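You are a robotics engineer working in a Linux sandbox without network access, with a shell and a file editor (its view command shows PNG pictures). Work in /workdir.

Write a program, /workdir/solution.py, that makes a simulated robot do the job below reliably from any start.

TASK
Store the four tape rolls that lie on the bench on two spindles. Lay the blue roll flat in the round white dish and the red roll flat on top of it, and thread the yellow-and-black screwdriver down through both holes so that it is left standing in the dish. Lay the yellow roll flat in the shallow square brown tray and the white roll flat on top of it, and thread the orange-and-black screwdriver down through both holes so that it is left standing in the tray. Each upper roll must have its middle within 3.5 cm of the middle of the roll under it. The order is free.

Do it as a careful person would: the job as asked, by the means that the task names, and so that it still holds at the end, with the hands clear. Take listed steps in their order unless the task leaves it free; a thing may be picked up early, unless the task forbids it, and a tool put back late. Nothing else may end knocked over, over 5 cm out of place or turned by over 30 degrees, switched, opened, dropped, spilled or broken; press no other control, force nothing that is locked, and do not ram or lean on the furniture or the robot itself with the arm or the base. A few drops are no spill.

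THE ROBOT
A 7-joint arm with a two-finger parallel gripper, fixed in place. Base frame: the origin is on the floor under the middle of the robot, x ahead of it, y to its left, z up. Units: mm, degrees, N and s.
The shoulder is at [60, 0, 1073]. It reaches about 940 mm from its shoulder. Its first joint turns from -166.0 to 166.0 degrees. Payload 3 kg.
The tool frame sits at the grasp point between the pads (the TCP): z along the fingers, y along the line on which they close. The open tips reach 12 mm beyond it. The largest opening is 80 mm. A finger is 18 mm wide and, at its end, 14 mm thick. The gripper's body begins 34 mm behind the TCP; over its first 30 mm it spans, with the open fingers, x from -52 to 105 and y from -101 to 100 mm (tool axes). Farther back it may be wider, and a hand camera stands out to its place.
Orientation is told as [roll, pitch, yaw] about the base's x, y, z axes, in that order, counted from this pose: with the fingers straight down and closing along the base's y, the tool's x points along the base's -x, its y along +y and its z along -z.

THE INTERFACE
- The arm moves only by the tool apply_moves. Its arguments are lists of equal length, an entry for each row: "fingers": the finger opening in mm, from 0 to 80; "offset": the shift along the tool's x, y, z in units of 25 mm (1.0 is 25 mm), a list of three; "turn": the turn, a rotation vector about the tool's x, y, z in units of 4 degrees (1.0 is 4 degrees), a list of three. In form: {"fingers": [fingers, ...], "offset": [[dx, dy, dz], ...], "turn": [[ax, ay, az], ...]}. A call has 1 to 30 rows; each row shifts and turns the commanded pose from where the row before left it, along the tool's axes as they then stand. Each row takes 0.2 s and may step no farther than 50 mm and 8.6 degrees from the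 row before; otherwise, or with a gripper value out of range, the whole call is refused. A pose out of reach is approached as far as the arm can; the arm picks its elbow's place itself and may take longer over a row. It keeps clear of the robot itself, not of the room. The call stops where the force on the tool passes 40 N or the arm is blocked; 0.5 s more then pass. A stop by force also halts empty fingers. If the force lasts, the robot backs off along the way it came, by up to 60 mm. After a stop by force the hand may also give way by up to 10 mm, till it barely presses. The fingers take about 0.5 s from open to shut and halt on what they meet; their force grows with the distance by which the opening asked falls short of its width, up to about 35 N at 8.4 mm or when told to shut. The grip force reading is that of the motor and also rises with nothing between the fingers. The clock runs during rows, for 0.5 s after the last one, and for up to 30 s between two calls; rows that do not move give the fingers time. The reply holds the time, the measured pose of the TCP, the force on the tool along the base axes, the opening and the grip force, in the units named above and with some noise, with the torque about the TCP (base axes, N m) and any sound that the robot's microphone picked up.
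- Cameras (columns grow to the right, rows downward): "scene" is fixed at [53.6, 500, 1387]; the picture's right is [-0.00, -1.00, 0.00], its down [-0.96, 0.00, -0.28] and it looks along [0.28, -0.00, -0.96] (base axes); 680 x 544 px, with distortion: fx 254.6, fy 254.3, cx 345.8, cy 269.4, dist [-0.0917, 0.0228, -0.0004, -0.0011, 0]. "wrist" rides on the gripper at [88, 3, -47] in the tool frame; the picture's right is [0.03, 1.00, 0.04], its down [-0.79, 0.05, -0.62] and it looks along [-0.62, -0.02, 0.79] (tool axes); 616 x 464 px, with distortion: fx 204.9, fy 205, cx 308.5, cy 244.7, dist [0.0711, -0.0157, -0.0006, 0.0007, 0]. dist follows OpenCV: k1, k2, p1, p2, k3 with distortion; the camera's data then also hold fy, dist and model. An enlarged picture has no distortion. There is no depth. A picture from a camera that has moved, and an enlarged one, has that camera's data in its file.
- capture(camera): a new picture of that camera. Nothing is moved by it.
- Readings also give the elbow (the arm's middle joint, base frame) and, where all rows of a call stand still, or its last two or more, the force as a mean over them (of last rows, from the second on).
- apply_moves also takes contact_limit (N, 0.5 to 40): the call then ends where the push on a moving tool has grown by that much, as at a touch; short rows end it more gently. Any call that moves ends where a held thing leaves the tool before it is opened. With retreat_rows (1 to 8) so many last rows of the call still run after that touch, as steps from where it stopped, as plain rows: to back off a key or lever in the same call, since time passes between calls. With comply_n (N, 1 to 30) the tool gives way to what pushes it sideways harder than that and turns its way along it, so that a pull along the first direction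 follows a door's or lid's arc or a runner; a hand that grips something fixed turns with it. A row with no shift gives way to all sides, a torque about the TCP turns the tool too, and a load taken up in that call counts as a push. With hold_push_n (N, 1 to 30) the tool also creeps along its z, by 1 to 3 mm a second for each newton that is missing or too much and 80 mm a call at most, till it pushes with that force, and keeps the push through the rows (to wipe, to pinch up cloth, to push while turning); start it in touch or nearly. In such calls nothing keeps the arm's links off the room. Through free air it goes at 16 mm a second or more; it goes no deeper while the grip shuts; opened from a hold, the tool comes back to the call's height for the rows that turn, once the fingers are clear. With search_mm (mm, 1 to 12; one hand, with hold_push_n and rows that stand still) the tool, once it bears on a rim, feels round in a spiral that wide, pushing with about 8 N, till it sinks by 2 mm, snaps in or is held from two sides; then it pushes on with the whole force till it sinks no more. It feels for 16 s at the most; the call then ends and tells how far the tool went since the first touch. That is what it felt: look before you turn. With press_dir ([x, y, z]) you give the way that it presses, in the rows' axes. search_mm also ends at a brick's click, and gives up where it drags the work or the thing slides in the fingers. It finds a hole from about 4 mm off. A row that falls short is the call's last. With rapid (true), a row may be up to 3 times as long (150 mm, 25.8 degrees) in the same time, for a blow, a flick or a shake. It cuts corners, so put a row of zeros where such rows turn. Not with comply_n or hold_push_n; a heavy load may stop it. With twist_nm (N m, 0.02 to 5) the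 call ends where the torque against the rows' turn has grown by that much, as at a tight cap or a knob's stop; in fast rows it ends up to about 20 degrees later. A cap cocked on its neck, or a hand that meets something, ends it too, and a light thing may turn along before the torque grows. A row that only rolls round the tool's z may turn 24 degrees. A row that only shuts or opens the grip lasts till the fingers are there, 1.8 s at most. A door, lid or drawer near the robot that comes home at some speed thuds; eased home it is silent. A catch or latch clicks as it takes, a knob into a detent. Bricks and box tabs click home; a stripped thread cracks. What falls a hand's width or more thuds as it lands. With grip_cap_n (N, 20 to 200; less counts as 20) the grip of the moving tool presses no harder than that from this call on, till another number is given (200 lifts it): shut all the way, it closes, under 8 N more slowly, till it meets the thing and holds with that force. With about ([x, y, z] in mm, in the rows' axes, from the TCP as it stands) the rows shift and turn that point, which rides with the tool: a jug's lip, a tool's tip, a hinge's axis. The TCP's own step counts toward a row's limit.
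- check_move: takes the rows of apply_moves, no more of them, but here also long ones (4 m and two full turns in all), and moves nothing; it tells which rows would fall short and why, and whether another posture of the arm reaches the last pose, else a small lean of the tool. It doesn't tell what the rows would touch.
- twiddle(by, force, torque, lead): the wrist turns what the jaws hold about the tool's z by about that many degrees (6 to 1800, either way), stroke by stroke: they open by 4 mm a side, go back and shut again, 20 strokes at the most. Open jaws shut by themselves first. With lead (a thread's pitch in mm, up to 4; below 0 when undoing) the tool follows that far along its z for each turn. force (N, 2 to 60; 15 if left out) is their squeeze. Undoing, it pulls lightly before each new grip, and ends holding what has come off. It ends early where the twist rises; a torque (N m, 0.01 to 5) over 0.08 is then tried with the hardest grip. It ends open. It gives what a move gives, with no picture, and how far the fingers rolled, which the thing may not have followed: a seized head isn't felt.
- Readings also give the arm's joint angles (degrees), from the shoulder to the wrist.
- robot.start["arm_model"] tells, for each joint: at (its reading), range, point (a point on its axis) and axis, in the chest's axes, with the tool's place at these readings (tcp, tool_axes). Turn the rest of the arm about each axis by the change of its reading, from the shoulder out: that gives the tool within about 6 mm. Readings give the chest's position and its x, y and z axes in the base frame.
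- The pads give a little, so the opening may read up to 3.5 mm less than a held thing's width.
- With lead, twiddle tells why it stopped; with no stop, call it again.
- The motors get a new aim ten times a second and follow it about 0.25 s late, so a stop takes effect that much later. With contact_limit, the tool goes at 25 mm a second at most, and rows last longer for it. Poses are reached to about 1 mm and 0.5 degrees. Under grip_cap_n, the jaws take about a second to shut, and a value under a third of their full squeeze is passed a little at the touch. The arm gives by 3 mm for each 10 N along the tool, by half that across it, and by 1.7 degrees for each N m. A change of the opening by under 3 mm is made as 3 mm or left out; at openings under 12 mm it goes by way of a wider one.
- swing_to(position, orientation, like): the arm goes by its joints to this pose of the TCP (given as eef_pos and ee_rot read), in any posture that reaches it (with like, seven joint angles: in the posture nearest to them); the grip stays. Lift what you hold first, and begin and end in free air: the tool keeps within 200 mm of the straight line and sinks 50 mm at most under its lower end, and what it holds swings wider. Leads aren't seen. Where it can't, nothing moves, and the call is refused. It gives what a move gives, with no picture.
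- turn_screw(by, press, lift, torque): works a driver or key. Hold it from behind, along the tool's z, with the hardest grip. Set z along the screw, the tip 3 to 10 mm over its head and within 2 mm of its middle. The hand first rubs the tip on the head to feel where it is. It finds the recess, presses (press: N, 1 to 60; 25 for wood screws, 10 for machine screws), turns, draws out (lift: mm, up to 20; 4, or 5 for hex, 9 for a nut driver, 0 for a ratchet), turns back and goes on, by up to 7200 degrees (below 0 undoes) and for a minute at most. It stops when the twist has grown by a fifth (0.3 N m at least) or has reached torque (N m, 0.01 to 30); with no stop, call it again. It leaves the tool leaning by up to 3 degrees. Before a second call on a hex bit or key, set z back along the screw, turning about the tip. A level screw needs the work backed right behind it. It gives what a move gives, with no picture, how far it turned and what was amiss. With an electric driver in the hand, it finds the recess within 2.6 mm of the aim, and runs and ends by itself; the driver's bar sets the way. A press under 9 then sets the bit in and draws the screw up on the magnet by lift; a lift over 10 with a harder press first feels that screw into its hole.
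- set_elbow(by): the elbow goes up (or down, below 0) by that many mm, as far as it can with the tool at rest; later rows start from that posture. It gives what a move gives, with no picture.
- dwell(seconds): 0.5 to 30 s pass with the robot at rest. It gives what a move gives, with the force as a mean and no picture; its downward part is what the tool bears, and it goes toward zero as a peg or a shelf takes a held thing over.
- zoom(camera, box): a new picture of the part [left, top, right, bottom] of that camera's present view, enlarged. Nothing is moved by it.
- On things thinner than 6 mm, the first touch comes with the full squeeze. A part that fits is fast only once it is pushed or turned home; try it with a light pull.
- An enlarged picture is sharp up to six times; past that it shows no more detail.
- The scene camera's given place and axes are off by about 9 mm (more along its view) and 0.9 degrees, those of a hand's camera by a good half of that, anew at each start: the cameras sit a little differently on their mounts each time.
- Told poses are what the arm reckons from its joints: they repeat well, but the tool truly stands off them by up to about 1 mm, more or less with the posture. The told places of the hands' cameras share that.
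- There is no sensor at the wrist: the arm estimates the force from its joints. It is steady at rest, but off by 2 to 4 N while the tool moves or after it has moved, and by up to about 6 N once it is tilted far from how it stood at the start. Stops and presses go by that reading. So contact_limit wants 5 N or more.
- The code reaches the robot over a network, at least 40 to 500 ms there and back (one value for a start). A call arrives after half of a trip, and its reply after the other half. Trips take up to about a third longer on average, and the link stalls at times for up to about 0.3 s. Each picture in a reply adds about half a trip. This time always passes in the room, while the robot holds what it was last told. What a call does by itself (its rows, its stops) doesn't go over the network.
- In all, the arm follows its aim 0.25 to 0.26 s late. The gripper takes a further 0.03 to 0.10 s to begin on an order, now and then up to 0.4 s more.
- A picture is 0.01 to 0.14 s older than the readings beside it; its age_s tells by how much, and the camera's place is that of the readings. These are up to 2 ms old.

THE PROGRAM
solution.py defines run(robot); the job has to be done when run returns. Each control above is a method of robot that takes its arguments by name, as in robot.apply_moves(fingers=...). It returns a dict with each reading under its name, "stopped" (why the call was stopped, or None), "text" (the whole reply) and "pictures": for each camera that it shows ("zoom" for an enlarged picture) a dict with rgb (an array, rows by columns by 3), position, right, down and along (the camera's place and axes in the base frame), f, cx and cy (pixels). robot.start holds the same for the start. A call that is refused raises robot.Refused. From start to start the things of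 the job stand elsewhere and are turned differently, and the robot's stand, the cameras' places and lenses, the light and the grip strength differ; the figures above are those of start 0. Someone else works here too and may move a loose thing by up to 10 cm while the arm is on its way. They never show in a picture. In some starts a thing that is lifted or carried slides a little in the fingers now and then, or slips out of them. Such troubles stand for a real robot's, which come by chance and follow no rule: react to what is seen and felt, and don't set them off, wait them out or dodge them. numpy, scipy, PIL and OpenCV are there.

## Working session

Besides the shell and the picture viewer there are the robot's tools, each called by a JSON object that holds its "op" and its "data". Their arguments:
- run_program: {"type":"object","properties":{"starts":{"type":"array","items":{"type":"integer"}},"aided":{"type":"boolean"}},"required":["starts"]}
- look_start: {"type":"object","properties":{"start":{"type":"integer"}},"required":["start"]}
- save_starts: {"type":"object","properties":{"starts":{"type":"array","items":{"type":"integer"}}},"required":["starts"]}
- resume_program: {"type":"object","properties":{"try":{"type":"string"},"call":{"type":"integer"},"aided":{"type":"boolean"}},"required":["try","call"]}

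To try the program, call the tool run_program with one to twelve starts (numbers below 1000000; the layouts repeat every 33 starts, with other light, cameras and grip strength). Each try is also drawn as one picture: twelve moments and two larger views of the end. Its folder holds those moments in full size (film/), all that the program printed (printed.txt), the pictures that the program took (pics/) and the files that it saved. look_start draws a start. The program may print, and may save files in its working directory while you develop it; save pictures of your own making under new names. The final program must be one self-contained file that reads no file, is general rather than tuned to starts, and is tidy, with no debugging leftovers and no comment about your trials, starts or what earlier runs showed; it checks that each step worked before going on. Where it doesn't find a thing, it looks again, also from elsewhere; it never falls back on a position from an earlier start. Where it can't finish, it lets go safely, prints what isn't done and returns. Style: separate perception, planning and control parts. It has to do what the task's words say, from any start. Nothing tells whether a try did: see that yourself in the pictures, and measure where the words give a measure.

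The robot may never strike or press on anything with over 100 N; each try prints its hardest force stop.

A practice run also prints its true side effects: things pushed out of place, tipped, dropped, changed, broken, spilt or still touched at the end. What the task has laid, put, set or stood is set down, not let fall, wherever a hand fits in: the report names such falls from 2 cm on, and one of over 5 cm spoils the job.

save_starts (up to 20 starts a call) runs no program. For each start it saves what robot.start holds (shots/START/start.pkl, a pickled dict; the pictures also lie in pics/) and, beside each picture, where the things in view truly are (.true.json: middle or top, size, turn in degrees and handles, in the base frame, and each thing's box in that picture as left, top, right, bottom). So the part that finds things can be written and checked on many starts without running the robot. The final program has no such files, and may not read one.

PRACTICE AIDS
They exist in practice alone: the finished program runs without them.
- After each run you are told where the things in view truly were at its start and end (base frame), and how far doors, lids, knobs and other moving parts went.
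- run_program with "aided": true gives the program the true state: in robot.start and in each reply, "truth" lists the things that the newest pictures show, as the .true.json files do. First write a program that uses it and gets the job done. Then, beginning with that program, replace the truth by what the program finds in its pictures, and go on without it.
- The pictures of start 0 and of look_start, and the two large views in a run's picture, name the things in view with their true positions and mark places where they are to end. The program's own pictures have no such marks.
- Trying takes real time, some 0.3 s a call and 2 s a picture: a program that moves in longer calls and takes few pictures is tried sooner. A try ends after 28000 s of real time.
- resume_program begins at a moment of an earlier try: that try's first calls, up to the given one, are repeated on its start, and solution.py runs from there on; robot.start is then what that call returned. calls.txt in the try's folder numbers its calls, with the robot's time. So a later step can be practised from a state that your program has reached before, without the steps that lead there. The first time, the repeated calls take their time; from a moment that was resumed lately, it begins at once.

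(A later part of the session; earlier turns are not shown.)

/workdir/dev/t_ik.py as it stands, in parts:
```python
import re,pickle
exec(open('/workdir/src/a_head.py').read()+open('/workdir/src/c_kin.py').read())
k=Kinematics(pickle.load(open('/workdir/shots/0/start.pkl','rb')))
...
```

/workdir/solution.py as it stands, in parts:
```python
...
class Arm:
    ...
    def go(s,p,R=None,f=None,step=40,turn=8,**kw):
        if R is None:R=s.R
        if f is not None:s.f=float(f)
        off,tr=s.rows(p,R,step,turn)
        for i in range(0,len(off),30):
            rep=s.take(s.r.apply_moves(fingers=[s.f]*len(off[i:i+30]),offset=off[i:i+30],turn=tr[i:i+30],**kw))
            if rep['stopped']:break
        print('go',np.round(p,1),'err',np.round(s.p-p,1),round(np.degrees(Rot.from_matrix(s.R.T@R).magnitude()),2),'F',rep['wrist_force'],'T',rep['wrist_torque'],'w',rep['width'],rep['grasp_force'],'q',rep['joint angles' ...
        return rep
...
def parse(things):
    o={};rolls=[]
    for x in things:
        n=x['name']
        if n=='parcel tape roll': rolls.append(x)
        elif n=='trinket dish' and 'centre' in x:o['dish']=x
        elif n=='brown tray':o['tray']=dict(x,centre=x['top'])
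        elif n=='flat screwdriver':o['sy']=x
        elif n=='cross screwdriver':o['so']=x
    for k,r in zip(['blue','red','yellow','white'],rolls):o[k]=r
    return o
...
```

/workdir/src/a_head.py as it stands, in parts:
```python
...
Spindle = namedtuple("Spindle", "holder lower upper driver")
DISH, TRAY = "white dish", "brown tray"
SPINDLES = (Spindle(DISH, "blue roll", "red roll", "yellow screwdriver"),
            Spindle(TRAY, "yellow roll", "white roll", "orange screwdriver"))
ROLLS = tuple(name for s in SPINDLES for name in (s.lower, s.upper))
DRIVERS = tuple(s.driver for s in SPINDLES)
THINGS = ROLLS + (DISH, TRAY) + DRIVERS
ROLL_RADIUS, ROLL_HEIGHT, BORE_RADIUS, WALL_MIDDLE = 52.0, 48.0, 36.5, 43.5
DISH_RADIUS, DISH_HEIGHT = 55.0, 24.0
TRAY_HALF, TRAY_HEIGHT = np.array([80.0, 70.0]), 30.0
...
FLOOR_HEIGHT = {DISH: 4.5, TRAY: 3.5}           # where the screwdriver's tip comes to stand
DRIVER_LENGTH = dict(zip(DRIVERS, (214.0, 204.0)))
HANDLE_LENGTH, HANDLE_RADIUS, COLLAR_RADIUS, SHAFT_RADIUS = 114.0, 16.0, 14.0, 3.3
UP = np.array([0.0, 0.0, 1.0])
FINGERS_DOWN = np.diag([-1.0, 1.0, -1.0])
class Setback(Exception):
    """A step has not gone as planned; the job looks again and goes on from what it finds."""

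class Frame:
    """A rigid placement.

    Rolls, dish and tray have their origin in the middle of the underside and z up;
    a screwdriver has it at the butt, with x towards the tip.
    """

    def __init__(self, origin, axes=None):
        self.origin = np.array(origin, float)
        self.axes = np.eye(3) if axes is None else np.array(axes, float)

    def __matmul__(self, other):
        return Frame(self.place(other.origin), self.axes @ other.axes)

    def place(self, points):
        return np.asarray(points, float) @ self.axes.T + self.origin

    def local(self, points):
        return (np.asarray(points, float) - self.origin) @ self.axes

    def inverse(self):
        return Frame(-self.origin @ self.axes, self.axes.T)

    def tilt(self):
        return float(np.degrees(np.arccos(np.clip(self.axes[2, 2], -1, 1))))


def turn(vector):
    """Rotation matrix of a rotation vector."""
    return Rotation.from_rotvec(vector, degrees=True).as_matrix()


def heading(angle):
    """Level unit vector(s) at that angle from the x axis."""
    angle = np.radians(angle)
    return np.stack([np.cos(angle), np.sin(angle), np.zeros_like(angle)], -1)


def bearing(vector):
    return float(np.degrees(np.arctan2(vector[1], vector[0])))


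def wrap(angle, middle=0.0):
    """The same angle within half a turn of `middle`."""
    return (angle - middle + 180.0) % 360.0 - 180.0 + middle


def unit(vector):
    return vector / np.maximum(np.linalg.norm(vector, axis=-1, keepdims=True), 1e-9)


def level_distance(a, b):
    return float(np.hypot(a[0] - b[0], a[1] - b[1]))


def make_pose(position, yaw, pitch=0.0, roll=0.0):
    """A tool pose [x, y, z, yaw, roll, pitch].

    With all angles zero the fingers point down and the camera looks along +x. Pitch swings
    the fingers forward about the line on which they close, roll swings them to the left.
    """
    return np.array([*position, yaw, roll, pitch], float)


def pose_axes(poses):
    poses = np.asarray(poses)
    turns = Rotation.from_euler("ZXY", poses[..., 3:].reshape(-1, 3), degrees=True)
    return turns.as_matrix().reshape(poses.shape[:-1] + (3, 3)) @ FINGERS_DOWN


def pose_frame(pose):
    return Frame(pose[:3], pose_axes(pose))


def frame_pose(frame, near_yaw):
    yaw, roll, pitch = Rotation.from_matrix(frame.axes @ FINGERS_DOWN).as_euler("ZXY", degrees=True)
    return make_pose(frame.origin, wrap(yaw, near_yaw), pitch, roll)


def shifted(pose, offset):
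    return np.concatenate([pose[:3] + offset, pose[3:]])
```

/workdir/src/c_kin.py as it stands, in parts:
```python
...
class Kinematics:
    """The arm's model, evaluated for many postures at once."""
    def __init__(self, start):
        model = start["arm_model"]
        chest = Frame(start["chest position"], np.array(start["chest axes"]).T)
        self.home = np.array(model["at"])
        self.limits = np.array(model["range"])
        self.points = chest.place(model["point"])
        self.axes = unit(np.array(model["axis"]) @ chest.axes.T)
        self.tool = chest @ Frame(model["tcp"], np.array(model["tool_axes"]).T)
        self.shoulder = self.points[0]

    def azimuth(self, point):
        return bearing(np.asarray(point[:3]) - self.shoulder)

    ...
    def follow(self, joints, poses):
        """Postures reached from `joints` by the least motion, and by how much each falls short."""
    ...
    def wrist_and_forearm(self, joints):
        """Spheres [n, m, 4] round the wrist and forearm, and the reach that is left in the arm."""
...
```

```bash
cd /workdir
python3 - <<'E'
s=open('/workdir/src/c_kin.py').read()
s=s.replace('''        self.shoulder = self.points[0]
''','''        self.shoulder, elbow, wrist = self.points[[0, 3, 5]]
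        bend = np.degrees(np.arccos(unit(elbow - self.shoulder) @ unit(wrist - elbow)))
        self.limits[3, 0] = self.home[3] - bend + 2.0      # the elbow never goes past straight
''')
open('/workdir/src/c_kin.py','w').write(s)
E
cat > src/d_plan.py <<'E'
HAND_SPHERES = np.array(                                    # x, y, z, radius in the tool frame
    [(0, y, -52, 18) for y in np.linspace(-84, 84, 8)]
    + [(0, y, -72, 32) for y in np.linspace(-71, 71, 5)]
    + [(-37, y, -53, 16) for y in (-25, 0, 25)]
    + [(100, 0, -60, 25), (65, 0, -90, 18)]                 # camera and bracket
    + [(0, 0, -125, 52), (0, 50, -130, 40), (0, -50, -130, 40), (0, 0, -190, 54), (0, 0, -250, 54)],
    float)
CLUTTER_HEIGHT = 45.0       # allowed for anywhere on the bench
BACKDROP_HEIGHT = 220.0     # allowed for beyond the area in which the things of the job lie

ROLL_GRIP_DEPTH = 14.0      # of the TCP under a roll's upper face
DRIVER_GRIP = 37.0          # of the TCP from a screwdriver's butt
OPEN, ROLL_OPENING, ROLL_RELEASE, DRIVER_OPENING = 80.0, 38.0, 27.0, 48.0

Option = namedtuple("Option", "cost poses")
Load = namedtuple("Load", "name frame")                     # a held thing, in the tool frame


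def finger_spheres(opening):
    return np.array([(0, side * (opening / 2 + out), z, radius) for side in (-1, 1)
                     for out, z, radius in ((6, 3, 9), (9, -11, 11), (12, -25, 14))], float)


def driver_spheres(name):
    stations = np.append(np.linspace(15, HANDLE_LENGTH - 12, 6),
                         np.linspace(HANDLE_LENGTH + 10, DRIVER_LENGTH[name] - 3, 6))
    return np.array([(x, 0, 0, HANDLE_RADIUS + 1 if x < HANDLE_LENGTH else 4) for x in stations])


def load_spheres(load):
    if load.name in DRIVERS:
        spheres = driver_spheres(load.name)
    else:
        ring = heading(np.arange(0, 360, 30.0)) * (ROLL_RADIUS - 8) + 8 * UP
        spheres = np.hstack([ring, np.full((len(ring), 1), 8.0)])
    return np.hstack([load.frame.place(spheres[:, :3]), spheres[:, 3:]])


def columns(name, frame):
    """A thing as upright cylinders: x, y, height of the top, radius."""
    if name in DRIVERS:
        spheres = driver_spheres(name)
        return np.hstack([frame.place(spheres[:, :3]) + spheres[:, 3:] * UP, spheres[:, 3:]])
    if name == TRAY:
        steps = np.linspace(-1, 1, 13)
        rim = [(a, b) for a in steps for b in steps if max(abs(a), abs(b)) == 1] * (TRAY_HALF - 2.5)
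        return np.array([(*frame.place([x, y, TRAY_HEIGHT]), 3.0) for x, y in rim])
    if name == DISH:
        return np.array([(*frame.place(DISH_HEIGHT * UP), DISH_RADIUS)])
    sin, cos = np.sin(np.radians(frame.tilt())), abs(frame.axes[2, 2])
    top = frame.place(ROLL_HEIGHT / 2 * UP) + (ROLL_HEIGHT / 2 * cos + ROLL_RADIUS * sin) * UP
    return np.array([(*top, ROLL_RADIUS + 5 * sin)])


def hinge(value):
    return np.maximum(value, 0.0)


class Planner:
    """Chooses grips and paths that the arm can follow and that keep it clear of the things."""

    def __init__(self, kinematics, scene, arm):
        self.kinematics, self.scene, self.arm = kinematics, scene, arm

    # ---- judging candidates ----

    def _gaps(self, spheres, obstacles, floor):
        """Least distance of spheres [n, m, 4] from the obstacles and from a level floor."""
        gaps = (spheres[..., 2] - spheres[..., 3]).min(1) - self.scene.bench - floor
        if len(obstacles):
            offset = spheres[:, :, None, :3] - obstacles[:, :3]
            beside, above = np.hypot(offset[..., 0], offset[..., 1]) - obstacles[:, 3], offset[..., 2]
            distance = np.hypot(hinge(beside), hinge(above)) + np.minimum(np.maximum(beside, above), 0)
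            gaps = np.minimum(gaps, (distance - spheres[:, :, None, 3]).min((1, 2)))
        return gaps

    def _trespass(self, spheres):
        """How far the spheres reach, low down, out of the area that is known to be free."""
        if self.scene.area is None:
            return np.zeros(len(spheres))
        beyond = (spheres[..., :2] @ self.scene.area[:, :2].T + self.scene.area[:, 2]).max(-1)
        under = self.scene.bench + BACKDROP_HEIGHT - spheres[..., 2]
        return hinge(np.minimum(beyond - ROLL_RADIUS, under) + spheres[..., 3]).max(1)

    def _obstacles(self, without):
        parts = [columns(n, f) for n, f in self.scene.things.items() if n not in without]
        return np.vstack(parts) if parts else np.zeros((0, 4))

    def _judge(self, paths, opening, touching, in_transit):
        """Cost of each path [n, waypoints, 6]; infinite where the arm could not follow it.

        Unless the paths are for transit, the way to their first waypoint only sets the posture.
        """
        load = self.arm.load
        held = [load.name] if load else []
        solid, avoided = self._obstacles(held), self._obstacles(held + list(touching))
        tips = finger_spheres(opening)
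        if load and in_transit:
            tips = np.vstack([tips, load_spheres(load)])
        count = len(paths)
        joints = np.tile(self.arm.joints, (count, 1))
        corners = np.concatenate([np.tile(self.arm.pose, (count, 1, 1)), paths], 1)
        records = []
        for leg in range(paths.shape[1]):
            start, change = corners[:, leg], corners[:, leg + 1] - corners[:, leg]
            steps = int(max(np.linalg.norm(change[:, :3], axis=1).max() / 35,
                            np.abs(change[:, 3:]).max() / 15)) + 1
            for step in range(1, steps + 1):
                poses = start + change * step / steps
                joints, short = self.kinematics.follow(joints, poses)
                if not (in_transit or leg or step == steps):
                    continue
                links, spare = self.kinematics.wrist_and_forearm(joints)
                hand, ends = (self._carried(s, poses) for s in (HAND_SPHERES, tips))
                body = np.concatenate([hand, links], 1)
                room = np.abs(joints[..., None] - self.kinematics.limits)
                room[:, 3, 0] = np.inf
                records.append((self._gaps(body, solid, CLUTTER_HEIGHT),
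                                self._gaps(ends, avoided, CLUTTER_HEIGHT if in_transit else -20.0),
                                room.min((1, 2)), spare, -short, -self._trespass(body)))
        body_gap, tip_gap, room, spare, short, trespass = np.min(records, 0)
        cost = (3 * hinge(35 - body_gap) + 4 * hinge((25 if in_transit else 15) - tip_gap)
                + 30 * hinge(5 - body_gap) + 30 * hinge(2 - tip_gap)
                + 3 * hinge(20 - room) + 4 * hinge(15 - spare) - trespass)
        possible = (short > -1.5) & (np.minimum(body_gap, tip_gap) > -6) & (room > 1)
        return np.where(possible, cost, np.inf)

    @staticmethod
    def _carried(spheres, poses):
        centres = spheres[:, :3] @ pose_axes(poses).transpose(0, 2, 1) + poses[:, None, :3]
        return np.concatenate([centres, np.broadcast_to(spheres[:, 3:], centres.shape[:2] + (1,))], 2)

    def _best(self, options, purpose, opening=None, touching=(), in_transit=False):
        paths = np.array([option.poses for option in options])
        opening = self.arm.width if opening is None else opening
        costs = self._judge(paths, opening, touching, in_transit) + [option.cost for option in options]
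        if not np.isfinite(costs.min()):
            raise OutOfReach(f"no clear way to {purpose}")
        return paths[np.argmin(costs)]

    def _yaws(self, point, step=15.0):
        return self.kinematics.azimuth(point) + np.arange(-120.0, 211.0, step)

    def _turning(self, yaw):
        return abs(yaw - self.arm.pose[3]) / 15

    # ---- paths and viewpoints ----

    def route(self, goal):
        """Waypoints from the present pose to `goal`, no higher than they need to be."""
        start = self.arm.pose
        options = [Option(0.0, [start, goal, goal])]
        for rise, inward, early in product((0, 40, 80, 130, 190), (0, 60, 140), (0, 0.5, 1)):
            vias = []
            for end in (start, goal):
                outward = (end[:3] - self.kinematics.shoulder) * [1, 1, 0]
                pull = min(inward, hinge(np.linalg.norm(outward) - 640))
                vias.append(shifted(end, -pull * unit(outward)))
                vias[-1][2] = max(start[2], goal[2]) + rise
            vias[0][3:] += early * (goal[3:] - start[3:])
            options.append(Option(5 + rise / 4 + inward / 10 + 4 * early, [*vias, goal]))
        return self._best(options, "travel", in_transit=True)

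    def viewpoint(self, target, distance, yaws=None, pitch=0.0, roll=0.0):
        """A pose from which the hand camera sees `target` past the fingers and their load."""
        load = self.arm.load
        if load is None:
            spots = [(0.0, (88 - slope * (distance + 47), 0, distance)) for slope in (0.3,)]
            spots += [(40 * slope, (88 - slope * (distance + 47), 0, distance)) for slope in (0.6, 0.9)]
        elif load.name in ROLLS:
            spots = [(0.0, (50, -np.sign(load.frame.origin[1]) * 0.5 * distance, distance))]
        else:
            pitch = 80.0
            spots = [(0.0, (-190, side * 130, 200)) for side in (-1, 1)]
        options = []
        for yaw, (cost, spot) in product(self._yaws(target) if yaws is None else yaws, spots):
            pose = make_pose(target, yaw, pitch, roll)
            options.append(Option(cost + self._turning(yaw), [shifted(pose, -pose_axes(pose) @ spot)]))
        return self._best(options, "get a view")[0]

    # ---- rolls ----

    def roll_grip(self, name):
        """Poses to look from, to pinch the roll's wall and to lift it to."""
        roll = self.scene.things[name]
        axis = roll.axes[:, 2]
        lean = Rotation.align_vectors(axis, UP)[0].as_matrix()
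        middle = roll.place((ROLL_HEIGHT - ROLL_GRIP_DEPTH) * UP)
        lift = max(self.scene.bench + CLUTTER_HEIGHT + 25 - roll.origin[2], 30.0)
        options = []
        for yaw, side, pitch in product(self._yaws(middle), (-1, 1), (0, 12, 22, -8)):
            axes = lean @ pose_axes(make_pose(middle, yaw, pitch))
            grip = frame_pose(Frame(middle + side * WALL_MIDDLE * axes[:, 1], axes), yaw)
            options.append(Option(abs(pitch) + self._turning(yaw),
                                  [shifted(grip, 80 * axis), grip, shifted(grip, lift * UP)]))
        return self._best(options, f"grip the {name}", ROLL_OPENING, [name])

    def roll_pose(self, seat, yaw):
        """The pose near that yaw at which the held roll lies flat with its underside at `seat`."""
        held = self.arm.load.frame
        axes = pose_axes(make_pose(seat, yaw))
        axes = Rotation.align_vectors(UP, axes @ held.axes[:, 2])[0].as_matrix() @ axes
        return frame_pose(Frame(seat - axes @ held.origin, axes), yaw)

    def roll_set_down(self, seat, touching):
        """Poses over the seat and on it."""
        hover = max(self.scene.bench + CLUTTER_HEIGHT + 25 - seat[2], 40.0)
        options = []
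        for yaw in self._yaws(seat, 10.0):
            pose = self.roll_pose(seat, yaw)
            options.append(Option(self._turning(yaw), [shifted(pose, hover * UP), pose, shifted(pose, 80 * UP)]))
        return self._best(options, "set the roll down", ROLL_RELEASE, touching)[:2]

    # ---- screwdrivers ----

    def driver_grip(self, name):
        """Poses to look from, to grip the handle with the camera at its butt, and to lift it to."""
        driver = self.scene.things[name]
        point = driver.place([DRIVER_GRIP, 0, 0])
        yaw = wrap(bearing(driver.axes[:, 0]), self.kinematics.azimuth(point) + 45)
        slope = -np.degrees(np.arcsin(driver.axes[2, 0]))
        options = []
        for pitch, roll, inward in product((0, -4, -8, 5), (0, 5, -5, 10, -10), (0, 20)):
            grip = make_pose(point + (2 + abs(roll) / 4) * UP, yaw, slope + pitch, roll)
            back = -inward * heading(self.kinematics.azimuth(point))
            options.append(Option(abs(pitch) + 4 * hinge(pitch) + 3 * abs(roll) + inward / 2,
                                  [shifted(grip, 95 * UP + back), shifted(grip, 35 * UP), grip]))
        return self._best(options, f"grip the {name}", DRIVER_OPENING, [name])

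    def driver_pose(self, tip, yaw, lean):
        """The pose at which the held screwdriver has its tip at `tip` and leans away from the hand."""
        name, held = self.arm.load
        axes = pose_axes(make_pose(tip, yaw, 90.0 - lean))
        wanted = np.sin(np.radians(lean)) * heading(yaw) - np.cos(np.radians(lean)) * UP
        axes = Rotation.align_vectors(wanted, axes @ held.axes[:, 0])[0].as_matrix() @ axes
        return frame_pose(Frame(tip - axes @ held.place([DRIVER_LENGTH[name], 0, 0]), axes), yaw)

    def threading(self, foot, depth, touching):
        """Poses with the tip over the bore, on the floor at `foot`, leant to the rim, and withdrawn."""
        resting = np.degrees(np.arctan((BORE_RADIUS - COLLAR_RADIUS - 1.5) / depth))
        options = []
        for yaw in self._yaws(foot, 10.0):
            standing, leaning = self.driver_pose(foot, yaw, 5.0), self.driver_pose(foot, yaw, resting)
            withdrawn = shifted(leaning, 40 * heading(yaw) + 25 * UP)
            options.append(Option(self._turning(yaw), [shifted(standing, (depth + 25) * UP), standing, leaning,
                                                       withdrawn, shifted(withdrawn, 70 * UP)]))
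        return self._best(options, "thread the screwdriver", 60.0, touching)


E
python3 - <<'E'
s=open('/workdir/src/a_head.py').read()
s=s.replace('''class Frame:''','''class OutOfReach(Setback):
    """The planner has found no pose or path for a step."""


class Frame:''',1)
s=s.replace('''Pitch swings
    the fingers forward about''','''Pitch swings
    the fingers back about''')
open('/workdir/src/a_head.py','w').write(s)
E
cat > dev/t_plan.py <<'E'
import pickle,sys,time,types
sys.path.insert(0,'/workdir/dev'); import truth
exec(''.join(open(f'/workdir/src/{f}.py').read() for f in ('a_head','c_kin','d_plan')))
np.set_printoptions(precision=0,suppress=True,linewidth=170)
KEY={'blue roll':'blue','red roll':'red','yellow roll':'yellow','white roll':'white',DISH:'dish',TRAY:'tray',DRIVERS[0]:'sy',DRIVERS[1]:'so'}
def frames(o):
    B=o['dish']['foot_top_z'][0]; T={}
    for n,k in KEY.items():
        x=o[k]; A=turn([0,0,x['yaw']]); c=np.array(x['centre'])
        T[n]=Frame([*(c-A[:,0]*DRIVER_LENGTH[n]/2)[:2],B+15.5],A) if n in DRIVERS else Frame([c[0],c[1],B],A)
    return B,T
if __name__=='__main__':
  for s in range(33):
    st=pickle.load(open(f'/workdir/shots/{s}/start.pkl','rb')); k=Kinematics(st)
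    B,T=frames(truth.load(s))
    pts=[k.shoulder[:2]]+[f.origin[:2] for f in T.values()]+[T[n].place([200,0,0])[:2] for n in DRIVERS]
    scene=types.SimpleNamespace(bench=B,things=T,area=ConvexHull(pts).equations)
    arm=types.SimpleNamespace(joints=k.home.copy(),pose=make_pose(st['eef_pos'],0),load=None,width=38)
    P=Planner(k,scene,arm); out=[]; t0=time.time()
    j=P._judge
    def jj(*a):
        c=j(*a); P.c=c.min(); return c
    P._judge=jj
    def go(ps):
        for p in ps:
            for t in np.linspace(0,1,12)[1:]:
                q,e=k.follow(arm.joints[None],(arm.pose+(p-arm.pose)*t)[None]); arm.joints=q[0]
            arm.pose=p
    def travel(p):
        go(P.route(p))
        if P.c>100: out.append('R%d'%P.c)
    def note(tag,p): out.append('%s:%d/%d/%d[%d]'%(tag,p[3]-k.azimuth(p),p[4],p[5],P.c))
    try:
        for n,sup,h in [('blue roll',DISH,24),('yellow roll',TRAY,3.5),('white roll','yellow roll',48),('red roll','blue roll',48)]:
            g=P.roll_grip(n); note(n[0],g[1]); travel(g[0]); go(g[1:]); arm.load=Load(n,pose_frame(g[1]).inverse()@T[n])
            seat=T[sup].origin+h*UP; d=P.roll_set_down(seat,[sup] if sup!=TRAY else []); out.append('>%d[%d]'%(d[0][3]-k.azimuth(d[0]),P.c)); travel(d[0]); go([d[1],shifted(d[1],80*UP)]); arm.load=None; T[n]=Frame(seat)
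        for sp in SPINDLES:
            n=sp.driver; g=P.driver_grip(n); note('S',g[2]); travel(g[0]); go([g[2],g[0]]); arm.load=Load(n,pose_frame(g[2]).inverse()@T[n])
            foot=T[sp.holder].origin+4*UP; depth=T[sp.upper].origin[2]+48-foot[2]
            th=P.threading(foot,depth,[]); out.append('>%d[%d]'%(th[0][3]-k.azimuth(th[0]),P.c)); travel(th[0]); go(th[1:]); T[n]=pose_frame(th[2])@arm.load.frame; arm.load=None
    except Setback as e: out.append(str(e))
    print(s,' '.join(out),'%.1fs'%(time.time()-t0))
E
python3 dev/t_plan.py
```

```text
0 b:-11/0/0[45] >-26[0] y:-57/0/0[45] >-37[25] w:-11/0/0[45] >-37[0] r:27/0/0[48] >-3[0] S:153/0/0[117] >150[68] S:106/0/0[136] >140[36] 4.1s
1 b:-11/0/0[45] >-26[0] y:-58/0/0[45] >-57[26] w:-121/0/21[96] >-122[0] r:-90/0/0[48] >-111[0] S:168/0/0[87] >150[68] S:27/0/0[121] >71[36] 4.3s
2 b:-26/0/0[45] >-37[0] y:-58/0/0[45] >-47[26] w:-27/0/0[45] >-47[0] r:26/0/0[48] >-3[0] S:151/0/5[118] >150[82] no clear way to grip the orange screwdriver 3.6s
3 b:-25/0/0[45] >-37[0] y:-73/0/0[45] >-47[25] w:-42/0/0[48] >-68[0] r:-33/0/0[48] >-23[0] S:136/0/0[112] >150[68] S:31/0/0[106] >71[36] 4.1s
4 b:-11/0/0[45] >-26[0] y:-57/0/0[45] >-58[29] w:-27/0/0[45] >-58[0] r:27/0/0[48] >-3[0] S:158/0/5[115] >150[82] no clear way to grip the orange screwdriver 3.5s
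5 b:33/0/0[45] >13[0] y:-10/0/0[45] >-58[27] w:-42/0/0[50] >-68[0] r:26/0/0[48] >-3[0] S:151/0/0[116] >160[68] S:-77/0/0[136] >-120[36] 4.1s
6 b:-10/0/0[45] >-26[0] y:-57/0/0[45] >-57[25] w:-26/0/0[45] >-57[0] r:26/0/0[48] >-4[0] S:144/0/0[101] >150[68] S:47/0/0[114] >71[36] 3.9s
7 b:-26/0/0[45] >-37[0] y:-73/0/0[45] >-47[25] w:105/0/0[62] >79[0] r:27/0/0[48] >-3[0] S:133/0/5[112] >150[82] no clear way to grip the orange screwdriver 3.5s
8 b:-26/0/0[45] >-37[0] y:-73/0/0[45] >-57[25] w:121/0/11[87] >100[0] r:27/0/0[48] >-3[0] S:143/0/0[107] >150[68] S:-43/0/0[136] >61[36] no clear way to travel 4.2s
9 b:-10/0/0[45] >-26[0] y:-57/0/0[45] >-79[25] w:-26/0/0[45] >-57[0] r:26/0/0[48] >-3[0] S:160/0/0[115] >150[68] S:79/-5/-4[298] >111[24] 4.3s
10 b:-25/0/0[45] >-37[0] y:-73/0/0[45] >-57[25] w:-27/0/0[50] >-57[0] r:-18/0/0[48] >-33[0] S:130/0/0[107] >150[68] S:149/0/5[137] >150[50] 4.4s
11 b:-10/0/0[45] >-26[0] y:-57/0/0[45] >-79[30] w:-26/0/0[45] >-57[0] r:26/0/0[48] >-3[0] S:137/0/0[116] >150[68] S:76/0/0[111] >101[36] 4.5s
12 b:-10/0/0[45] >-26[0] y:-58/0/0[45] >-90[25] w:-27/0/0[45] >-58[0] r:27/0/0[48] >-3[0] S:148/0/5[165] >150[82] S:-43/0/0[137] >91[36] R104 4.6s
13 b:-26/0/0[45] >-36[0] y:-73/0/0[45] >-47[25] w:-27/0/0[45] >-57[0] r:27/0/0[48] >-3[0] S:134/0/0[112] >150[68] S:42/0/0[85] >71[36] 4.5s
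14 b:-26/0/0[45] >-37[0] y:-73/0/0[45] >-47[25] w:-42/0/0[50] >-68[0] r:-33/0/0[48] >-33[0] S:157/0/0[117] >150[68] no clear way to grip the orange screwdriver 4.0s
15 b:-25/0/0[45] >-37[0] y:-73/0/0[45] >-68[25] w:-27/0/0[67] >-57[0] r:-33/0/0[47] >-23[0] S:150/0/0[117] >150[68] S:124/0/5[172] >150[50] 4.8s
16 b:-26/0/0[45] >-37[0] y:-73/0/0[45] >-57[25] w:-26/0/0[45] >-57[0] r:26/0/0[48] >-3[0] S:155/0/0[116] >150[68] S:97/0/0[131] >130[36] 4.7s
17 b:-26/0/0[45] >-37[0] y:-73/0/0[45] >-57[25] w:-42/0/0[51] >-68[0] r:27/0/0[48] >-3[0] S:145/-5/5[318] >150[82] no clear way to grip the orange screwdriver 3.9s
18 b:-10/0/0[45] >-26[0] y:-57/0/0[45] >-16[25] w:74/0/0[49] >47[0] r:26/0/0[48] >-3[0] S:163/0/0[271] >150[68] S:90/0/0[131] >120[36] 4.5s
19 b:-11/0/0[45] >-26[0] y:-58/0/0[45] >-57[31] w:-58/0/0[49] >-90[0] r:-33/0/0[48] >-61[0] S:155/0/5[134] >150[82] no clear way to grip the orange screwdriver 4.0s
20 b:-10/0/0[45] >-26[0] y:-57/0/0[45] >-57[27] w:-11/0/0[45] >-36[0] r:26/0/0[48] >-3[0] S:155/0/0[98] >150[68] S:71/0/0[143] >101[36] 4.4s
21 b:-10/0/0[45] >-26[0] y:-57/0/0[45] >-79[25] w:-90/0/0[49] >-100[0] r:-90/0/0[48] >-100[0] S:136/0/0[111] >150[68] S:62/0/0[94] >91[36] 4.6s
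22 b:-26/0/0[45] >-37[0] y:-73/0/0[45] >-47[25] w:74/0/0[49] >47[0] r:26/0/0[48] >6[0] S:145/0/5[176] >150[82] S:58/0/0[95] >91[36] 4.4s
23 b:-11/0/0[45] >-26[0] y:-57/0/0[45] >-47[28] w:-11/0/0[45] >-36[0] r:27/0/0[48] >-3[0] S:168/0/0[116] >150[68] S:44/0/0[85] >71[36] 4.6s
24 b:-25/0/0[45] >-37[0] y:-73/0/0[45] >-68[25] w:58/0/0[48] >26[0] r:-47/0/0[45] >-3[0] S:156/0/0[116] >150[68] S:49/0/0[124] >81[36] 4.4s
25 b:-26/0/0[45] >-47[0] y:-90/0/0[45] >-47[25] w:-42/0/0[49] >-79[0] r:-33/0/0[48] >-23[0] S:135/0/0[97] >150[68] S:10/0/0[133] >61[36] 4.3s
26 b:-11/0/0[45] >-26[0] y:-57/0/0[45] >-68[25] w:-90/0/0[49] >-90[0] r:-18/0/0[48] >-42[0] S:156/0/0[117] >150[68] S:175/0/5[175] >150[50] 4.1s
27 b:-26/0/0[45] >-36[0] y:-73/0/0[45] >156[25] w:90/0/0[50] >68[0] r:26/0/0[48] >-3[0] S:150/0/0[116] >150[68] S:56/0/0[85] >91[36] 4.2s
28 b:-26/0/0[45] >-37[0] y:-73/0/0[45] >-68[25] w:-42/0/0[48] >-68[0] r:-32/0/0[48] >-52[0] S:136/-5/5[299] >150[82] S:-30/0/0[136] >100[36] 4.1s
29 b:-11/0/0[45] >-26[0] y:-57/0/0[45] >-57[25] w:121/0/22[93] >90[0] r:27/0/0[48] >-3[0] S:66/0/0[112] >101[68] S:44/0/0[85] >71[36] 4.1s
30 b:-26/0/0[45] >-37[0] y:-73/0/0[45] >-68[25] w:-27/0/0[62] >-57[0] r:-18/0/0[48] >-13[0] S:-116/0/0[141] >-110[68] no clear way to grip the orange screwdriver 3.7s
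31 b:-11/0/0[45] >-26[0] y:-57/0/0[45] >-57[25] w:-27/0/0[45] >-47[0] r:-105/0/0[48] >-111[0] S:147/0/0[94] >150[68] S:-42/0/0[137] >81[36] R104 4.6s
32 b:-26/0/0[45] >-37[0] y:-73/0/0[45] >-47[25] w:-27/0/0[46] >-47[0] r:27/0/0[48] >-3[0] S:135/0/0[98] >150[68] no clear way to grip the orange screwdriver 3.8s
```

```bash
cd /workdir; cat > dev/t_far.py <<'E'
from t_plan import *
for s in (1,2,4,7,9,14,17,19,24,28,30,32):
    st=pickle.load(open(f'/workdir/shots/{s}/start.pkl','rb')); k=Kinematics(st)
    B,T=frames(truth.load(s)); n=DRIVERS[1]; d=T[n]; res=[]
    for station,flip in product((18,37,95,128),(0,180)):
        pt=d.place([station,0,0]); az=k.azimuth(pt); yaw=wrap(bearing(d.axes[:,0])+flip,az+45)
        c=[(r,p) for r in range(-40,41,2) for p in ((0,-10,15,30,40) )]
        poses=np.array([make_pose(pt,yaw,p,r) for r,p in c])
        w=(42 if station<114 else 16)/2+14
        back=np.array([max(2,(w*np.sin(np.radians(abs(r)))+12*np.cos(np.radians(r))-14.5)) for r,p in c])
        poses[:,:3]-=pose_axes(poses)[:,:,2]*back[:,None]
        p0=make_pose(st['eef_pos'],0); q=np.tile(k.home,(len(c),1))
        for t in np.linspace(0,1,25)[1:]: q,e=k.follow(q,p0+(poses-p0)*t)
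        _,sp=k.wrist_and_forearm(q); ok=[(abs(r),abs(p),p) for (r,p),a,b in zip(c,e,sp) if a<1 and b>3]
        res.append('%d/%d:%s'%(station,flip,min(ok)[::2] if ok else '-'))
    print(s,' '.join(res))
E
cd dev; python3 t_far.py
```

```text
1 18/0:(0, 0) 18/180:(0, 0) 37/0:(0, 0) 37/180:(0, 0) 95/0:(4, -10) 95/180:(0, 15) 128/0:(32, -10) 128/180:(0, 30)
2 18/0:(18, -10) 18/180:(14, 30) 37/0:(20, -10) 37/180:(16, 30) 95/0:(32, -10) 95/180:(24, 30) 128/0:- 128/180:(36, 30)
4 18/0:(28, 0) 18/180:(26, -10) 37/0:(26, 0) 37/180:(26, 0) 95/0:(24, 0) 95/180:(24, 0) 128/0:(26, 0) 128/180:(26, 0)
7 18/0:(10, -10) 18/180:(0, 40) 37/0:(14, -10) 37/180:(2, 40) 95/0:(26, -10) 95/180:(14, 40) 128/0:- 128/180:(26, 40)
9 18/0:(0, -10) 18/180:(0, 15) 37/0:(2, -10) 37/180:(0, 30) 95/0:(4, -10) 95/180:(2, 30) 128/0:(8, -10) 128/180:(4, 30)
14 18/0:(0, 30) 18/180:(18, -10) 37/0:(0, 30) 37/180:(8, -10) 95/0:(0, 0) 95/180:(0, 0) 128/0:(0, 0) 128/180:(0, 0)
17 18/0:(24, 15) 18/180:(24, -10) 37/0:(22, 15) 37/180:(22, -10) 95/0:(18, 15) 95/180:(18, -10) 128/0:(18, 0) 128/180:(18, 0)
19 18/0:(4, -10) 18/180:(0, 30) 37/0:(8, -10) 37/180:(0, 30) 95/0:(20, -10) 95/180:(6, 40) 128/0:(32, -10) 128/180:(16, 40)
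24 18/0:(0, 0) 18/180:(0, 30) 37/0:(0, 0) 37/180:(0, 30) 95/0:(6, -10) 95/180:(0, 40) 128/0:(18, -10) 128/180:(20, 15)
28 18/0:(0, 0) 18/180:(0, 0) 37/0:(0, 0) 37/180:(0, 0) 95/0:(0, -10) 95/180:(0, 15) 128/0:(22, -10) 128/180:(0, 30)
30 18/0:(0, 15) 18/180:(2, -10) 37/0:(0, 15) 37/180:(0, -10) 95/0:(0, 0) 95/180:(0, 0) 128/0:(0, 0) 128/180:(0, 0)
32 18/0:(0, 30) 18/180:(30, -10) 37/0:(0, 30) 37/180:(14, -10) 95/0:(0, 0) 95/180:(0, 0) 128/0:(0, 0) 128/180:(0, 0)
```

```bash
cd /workdir; python3 - <<'E'
s=open('/workdir/src/d_plan.py').read()
s=s.replace("def _judge(self, paths, opening, touching, in_transit):","def _judge(self, paths, opening, touching, in_transit, clutter):")
s=s.replace("self._gaps(body, solid, CLUTTER_HEIGHT)","self._gaps(body, solid, clutter)").replace("CLUTTER_HEIGHT if in_transit else -20.0","clutter if in_transit else -20.0")
s=s.replace("touching=(), in_transit=False):","touching=(), in_transit=False, clutter=CLUTTER_HEIGHT):")
s=s.replace('''costs = self._judge(paths, opening, touching, in_transit) + [option.cost for option in options]''','''costs = self._judge(paths, opening, touching, in_transit, clutter)
        costs += [option.cost for option in options]''')
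s=s.replace('''    def driver_pose(self''','''    def driver_fetch(self, name):
        """For a screwdriver that lies too far or awkwardly: any grip that will do to shift it."""
        driver = self.scene.things[name]
        options = []
        for station, flip, pitch, roll in product((20, 45, 70, 95, HANDLE_LENGTH + 16), (0, 180),
                                                  (0, 15, 30, 38), range(0, 37, 3)):
            point = driver.place([station, 0, 0])
            azimuth = self.kinematics.azimuth(point)
            yaw = wrap(bearing(driver.axes[:, 0]) + flip, azimuth + 45)
            grip = make_pose(point, yaw, pitch, roll * np.sign(np.sin(np.radians(azimuth - yaw))))
            slant = np.radians([roll, pitch])
            lowest = ((fetch_opening(station) / 2 + 14) * np.sin(slant[0])
                      + (12 * np.cos(slant[1]) + 9 * np.sin(slant[1])) * np.cos(slant[0]))
            back = -pose_axes(grip)[:, 2]
            shy = hinge(self.scene.bench + 1.5 + lowest - point[2]) / back[2]
            grip = shifted(grip, shy * back)
            cost = 8 * shy + 2 * roll + pitch / 2 + abs(station - 60) / 3 + 25 * (station > HANDLE_LENGTH)
            options.append(Option(cost, [shifted(grip, 90 * back - 15 * heading(azimuth)),
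                                         shifted(grip, 32 * back), grip]))
        return self._best(options, f"reach the {name}", DRIVER_OPENING, [name], clutter=-10.0)

    def driver_shift(self):
        """Poses that take the held screwdriver, just off the bench, to where it can be gripped well."""
        name, held = self.arm.load
        driver = self.arm.frame @ held
        middle = driver.place([HANDLE_LENGTH / 2, 0, 0])
        vacated = min(self.scene.vacated(), key=lambda place: level_distance(place, middle))
        way = (vacated - middle) * [1, 1, 0]
        raised = shifted(self.arm.pose, 6 * UP)
        obstacles = self._obstacles([name])
        options = []
        for share, swing in product(np.linspace(0, 1, 9), range(-90, 91, 15)):
            goal = raised.copy()
            goal[:3] = middle + share * way + turn(swing * UP) @ (raised[:3] - middle)
            goal[3] += swing
            moved = pose_frame(goal) @ held
            point = moved.place([DRIVER_GRIP, 0, 0])
            twist = wrap(bearing(moved.axes[:, 0]) - self.kinematics.azimuth(point) - 45)
            spheres = self._carried(load_spheres(self.arm.load), goal[None])
            cost = (5 * hinge(level_distance(point, self.kinematics.shoulder) - 750)
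                    + 10 * hinge(abs(twist) - 130) + 10 * hinge(40 - self._gaps(spheres, obstacles, -50)[0])
                    + 3 * self._trespass(spheres)[0] + abs(swing) + share * np.linalg.norm(way) / 4)
            options.append(Option(cost, [raised, goal]))
        return self._best(options, f"shift the {name}", clutter=-10.0)

    def driver_pose(self''')
s=s.replace('''def driver_spheres(name):''','''def fetch_opening(station):
    """Opening for a grip at that distance from a screwdriver's butt."""
    return 17.0 if station > HANDLE_LENGTH else 44.0


def driver_spheres(name):''')
s=s.replace('''        for pitch, roll, inward in product((0, -4, -8, 5), (0, 5, -5, 10, -10), (0, 20)):''','''        for pitch, roll, inward in product((0, -3, 4), (0, 4, -4, 8, -8), (0, 20)):''')
s=s.replace("Option(abs(pitch) + 4 * hinge(pitch) + 3 * abs(roll) + inward / 2,","Option(5 * abs(pitch) + 4 * abs(roll) + inward / 2,")
open('/workdir/src/d_plan.py','w').write(s)
E
cat > src/e_ctrl.py <<'E'
# ======================================================================================
# Control
# ======================================================================================

class Arm:
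    """The robot's calls, in terms of tool poses."""

    def __init__(self, robot):
        self.robot = robot
        self.load = None
        self.opening = OPEN
        self._read(robot.start, 0.0)

    def _read(self, reply, near_yaw):
        axes = Rotation.from_euler("xyz", reply["ee_rot"], degrees=True).as_matrix() @ FINGERS_DOWN
        self.frame = Frame(reply["eef_pos"], axes)
        self.pose = frame_pose(self.frame, near_yaw)
        self.joints = np.array(reply["joint angles"], float)
        self.width = float(reply["width"])

    def _run(self, poses, **options):
        """One row for each pose; returns why the robot stopped, if it did."""
        here = self.frame
        for first in range(0, len(poses), 30):
            batch, offsets, turns = poses[first:first + 30], [], []
            for there in map(pose_frame, batch):
                step = here.inverse() @ there
                offsets.append((step.origin / 25).tolist())
                turns.append((Rotation.from_matrix(step.axes).as_rotvec(degrees=True) / 4).tolist())
                here = there
            try:
                reply = self.robot.apply_moves(fingers=[self.opening] * len(batch), offset=offsets,
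                                               turn=turns, **options)
            except self.robot.Refused as refusal:
                raise Setback(f"a move was refused: {refusal}") from refusal
            self._read(reply, (self.pose[3] + batch[-1][3]) / 2)
            if self.load and self.width < 2.5:
                name, self.load = self.load.name, None
                raise Setback(f"the {name} has slipped out of the fingers")
            if reply["stopped"]:
                return reply["stopped"]
        return None

    def _steps(self, waypoints, stride):
        poses, start = [], self.pose
        for goal in waypoints:
            change = goal - start
            count = int(np.ceil(max(np.linalg.norm(change[:3]) / stride,
                                    np.abs(change[3:]).sum() / min(8.0, stride / 4 + 1)) - 0.04))
            poses += [start + change * (step + 1) / count for step in range(count)]
            start = poses[-1] if poses else start
        return poses or [waypoints[-1]]

    def move(self, *waypoints, stride=None):
        """Through free air, `stride` mm a row."""
        stopped = self._run(self._steps(waypoints, stride or (25.0 if self.load else 40.0)))
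        if stopped:
            raise Setback(f"a move was cut short: {stopped}")
        if np.abs(self.pose - waypoints[-1]).max() > 6:
            raise Setback("the arm fell short of a pose")

    def feel(self, *waypoints, stride=5.0, force=7.0):
        """Slowly, stopping at a touch; returns whether there was one."""
        return bool(self._run(self._steps(waypoints, stride), contact_limit=force))

    def grip(self, opening):
        self.opening = float(opening)
        reply = self.robot.apply_moves(fingers=[self.opening] * 3, offset=[[0, 0, 0]] * 3, turn=[[0, 0, 0]] * 3)
        self._read(reply, self.pose[3])

    def picture(self, camera="wrist", box=None):
        if box is None:
            return self.robot.capture(camera=camera)["pictures"][camera]
        return self.robot.zoom(camera=camera, box=box)["pictures"]["zoom"]


E
cat > dev/aided_job.py <<'E'
import pickle,types,time
KEY={'blue roll':'blue','red roll':'red','yellow roll':'yellow','white roll':'white',DISH:'dish',TRAY:'tray',DRIVERS[0]:'sy',DRIVERS[1]:'so'}
def parse(things):
    o={};rolls=[]
    for x in things:
        n=x['name']
        if n=='parcel tape roll': rolls.append(x)
        elif n=='trinket dish' and 'centre' in x:o['dish']=x
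        elif n=='brown tray':o['tray']=dict(x,centre=x['top'])
        elif n=='tray':o['tray']=x
        elif n=='flat screwdriver':o['sy']=x
        elif n=='cross screwdriver':o['so']=x
    for k,r in zip(['blue','red','yellow','white'],rolls):o[k]=r
    return o
class Spy:
    def __init__(s,r): s.r=r; s.start=r.start; s.Refused=r.Refused; s.log=[('start',{},r.start)]; s.t=parse(r.start.get('truth',[])); s.tag=''
    def __getattr__(s,n):
        def f(**kw):
            rep=getattr(s.r,n)(**kw); s.t.update(parse(rep.get('truth',[])))
            s.log.append((n,dict(kw,tag=s.tag),{k:(v if k!='pictures' else {c:{a:b for a,b in p.items() if a!='rgb'} for c,p in v.items()}) for k,v in rep.items()}))
            return rep
        return f
def run(robot):
    spy=Spy(robot); out=open('dev.txt','w')
    def say(*a): print(len(spy.log)-1,*a,file=out)
    arm=Arm(spy); k=Kinematics(robot.start); B=spy.t['dish']['foot_top_z'][0]
    def true(n):
        x=spy.t[KEY[n]]; c=np.array(x['centre']); A=turn([0,0,x['yaw']])
        if n in DRIVERS:
            if x['tilt']>5 and abs(c[2]-x['handles'][0][2])>5:
                d=unit(c-np.array(x['handles'][0])); A=Rotation.align_vectors(d,[1,0,0])[0].as_matrix()
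            return Frame(c-A[:,0]*DRIVER_LENGTH[n]/2,A)
        return Frame([c[0],c[1],c[2]-24 if n in ROLLS else B],A)
    T={n:true(n) for n in THINGS}; first={n:f.origin for n,f in T.items()}
    pts=[k.shoulder[:2]]+[f.origin[:2] for f in T.values()]+[T[n].place([200,0,0])[:2] for n in DRIVERS]
    scene=types.SimpleNamespace(bench=B,things=T,area=ConvexHull(pts).equations,vacated=lambda:[first[n] for n in ROLLS])
    P=Planner(k,scene,arm)
    def look(tag):
        spy.tag=tag; arm.picture(); spy.tag=''; moved=[]
        for n in THINGS:
            f=true(n)
            if np.linalg.norm(f.origin-T[n].origin)>8 and not(arm.load and arm.load.name==n): moved.append(n); say('moved',n,T[n].origin.round(),f.origin.round())
            T[n]=f
        return moved
    def travel(p): arm.move(*P.route(p))
    def approach(plan,n):
        while 1:
            g=plan(n); travel(g[0])
            if n not in look('hover '+n): return g
    def roll(n,sup,h):
        arm.opening=ROLL_OPENING; g=approach(P.roll_grip,n)
        arm.move(g[1]+(g[0]-g[1])*0.45)
        if arm.feel(g[1]): raise Setback('touch')
        arm.grip(0)
        if not 12<arm.width<22: raise Setback('grip %s'%arm.width)
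        arm.load=Load(n,arm.frame.inverse()@true(n)); arm.move(g[2],stride=18)
        while 1:
            seat=T[sup].origin+h*UP; d=P.roll_set_down(seat,[sup] if sup!=TRAY else []); travel(d[0])
            if sup not in look('over %s|%s'%(n,sup)): break
        arm.load=Load(n,arm.frame.inverse()@true(n)); say('held',n,arm.load.frame.origin.round(1),spy.t[KEY[n]]['tilt'])
        p=P.roll_pose(seat,d[1][3]); arm.move(shifted(p,10*UP),stride=15)
        t=arm.feel(shifted(p,-10*UP),stride=1.5,force=5); say('touch',t,round(arm.pose[2]-p[2],1))
        arm.load=None; arm.grip(ROLL_RELEASE); T[n]=Frame(seat); arm.move(shifted(arm.pose,85*UP),stride=20); look('placed '+n)
    def driver(sp):
        n=sp.driver; arm.opening=DRIVER_OPENING
        try: P.driver_grip(n)
        except OutOfReach:
            g=approach(P.driver_fetch,n); st=T[n].local(g[2][:3])[0]; say('fetch',round(st),g[2].round())
            arm.opening=fetch_opening(st); arm.move(g[1],stride=20); t=arm.feel(g[2],stride=3); say('touch',t,(arm.pose-g[2]).round(1)); arm.grip(0); say('w',arm.width,spy.t[KEY[n]])
            arm.load=Load(n,arm.frame.inverse()@T[n]); sh=P.driver_shift(); say(sh.round())
            t=arm.feel(*sh,force=10); say(t,spy.t[KEY[n]]); arm.feel(shifted(arm.pose,-8*UP),stride=1.5,force=5); arm.load=None; arm.grip(fetch_opening(st))
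            arm.move(shifted(arm.pose,-90*arm.frame.axes[:,2]),stride=20); look('fetched '+n); arm.opening=DRIVER_OPENING
        g=approach(P.driver_grip,n); arm.move(g[1],stride=20)
        if arm.feel(g[2]): raise Setback('touch %s'%(arm.pose-g[2]).round(1))
        arm.grip(0)
        if not 25<arm.width<40: raise Setback('grip %s'%arm.width)
        arm.load=Load(n,arm.frame.inverse()@true(n)); look('gripped '+n); arm.move(g[0],stride=18)
        while 1:
            foot=T[sp.upper].origin.copy(); foot[2]=B+FLOOR_HEIGHT[sp.holder]; depth=T[sp.upper].origin[2]+48-foot[2]
            th=P.threading(foot,depth,[])
            travel(P.viewpoint(T[sp.upper].place(48*UP),0,[th[0][3]]))
            if sp.upper not in look('aside %s|%s'%(n,sp.upper)): break
        travel(th[0]); look('over %s|%s'%(n,sp.upper))
        x=spy.t[KEY[n]]; say('held',n,arm.frame.local(x['centre']).round(1),arm.frame.local(x['handles'][0]).round(1),'exp',arm.load.frame.place([DRIVER_LENGTH[n]/2,0,0]).round(1))
        if arm.feel(shifted(th[1],12*UP)): raise Setback('early touch')
        t=arm.feel(shifted(th[1],-8*UP),stride=1.5,force=5); dz=arm.pose[2]-th[1][2]; say('touch',t,round(dz,1))
        arm.move(shifted(th[2],(dz+0.3)*UP),stride=4); T[n]=true(n); arm.load=None; arm.grip(42); arm.grip(65); say(spy.t[KEY[n]])
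        arm.move(th[3],th[4],stride=15); look('threaded '+n)
    def todo():
        t=spy.t
        def on(n,sup,h): 
            x=t[KEY[n]]; return x['tilt']<8 and level_distance(x['centre'],true(sup).origin)<12 and abs(true(n).origin[2]-true(sup).origin[2]-h)<6
        for n,sup,h in [('blue roll',DISH,24),('yellow roll',TRAY,3.5),('white roll','yellow roll',48),('red roll','blue roll',48)]:
            if not on(n,sup,h): return roll,(n,sup,h)
        for sp in SPINDLES:
            if level_distance(true(sp.driver).place([200,0,0]),true(sp.lower).origin)>40: return driver,(sp,)
    try:
        az=k.azimuth(np.mean([T[n].origin for n in ROLLS],0))+12
        for a in sorted([az-27,az,az+27],key=lambda a:a*np.sign(az-k.azimuth(arm.pose))):
            travel(make_pose(k.shoulder*[1,1,0]+560*heading(a)+(B+310)*UP,a)); look('survey')
        c=T[DISH].origin; a=k.azimuth(c)
        for yaw,p,r in [(-70,0,0),(10,30,0),(95,0,-22),(170,-10,0)]:
            try: travel(P.viewpoint(c*.6+T['blue roll'].origin*.4,220,[a+yaw],p,r)); look('calib')
            except OutOfReach as e: say('calib',e)
        for i in range(10):
            st=todo()
            if not st: break
            try: st[0](*st[1])
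            except Setback as e:
                say('SETBACK',e,arm.pose.round(),spy.log[-1][2]['text'][-300:].replace('\n',' | '))
                if arm.load: break
                arm.opening=60.; arm.move(shifted(arm.pose,60*UP-20*heading(k.azimuth(arm.pose)))); look('setback'); say({k:(v['centre'],v.get('tilt')) for k,v in spy.t.items()})
        for sp in SPINDLES:
            arm.opening=OPEN; travel(P.viewpoint(T[sp.upper].place(48*UP),190)); look('inspect '+sp.holder)
        say('END',todo() is None,{k:(v['centre'],v.get('tilt')) for k,v in spy.t.items()})
    except Setback as e: say('FATAL',e)
    finally:
        out.close(); spy.log[0]=('start',{},{k:v for k,v in robot.start.items() if k!='pictures'}); pickle.dump(spy.log,open('log.pkl','wb'))
E
cat src/a_head.py src/c_kin.py src/d_plan.py src/e_ctrl.py dev/aided_job.py > solution.py; python3 -c "import ast;ast.parse(open('solution.py').read())"
```

```text
(no output)
```

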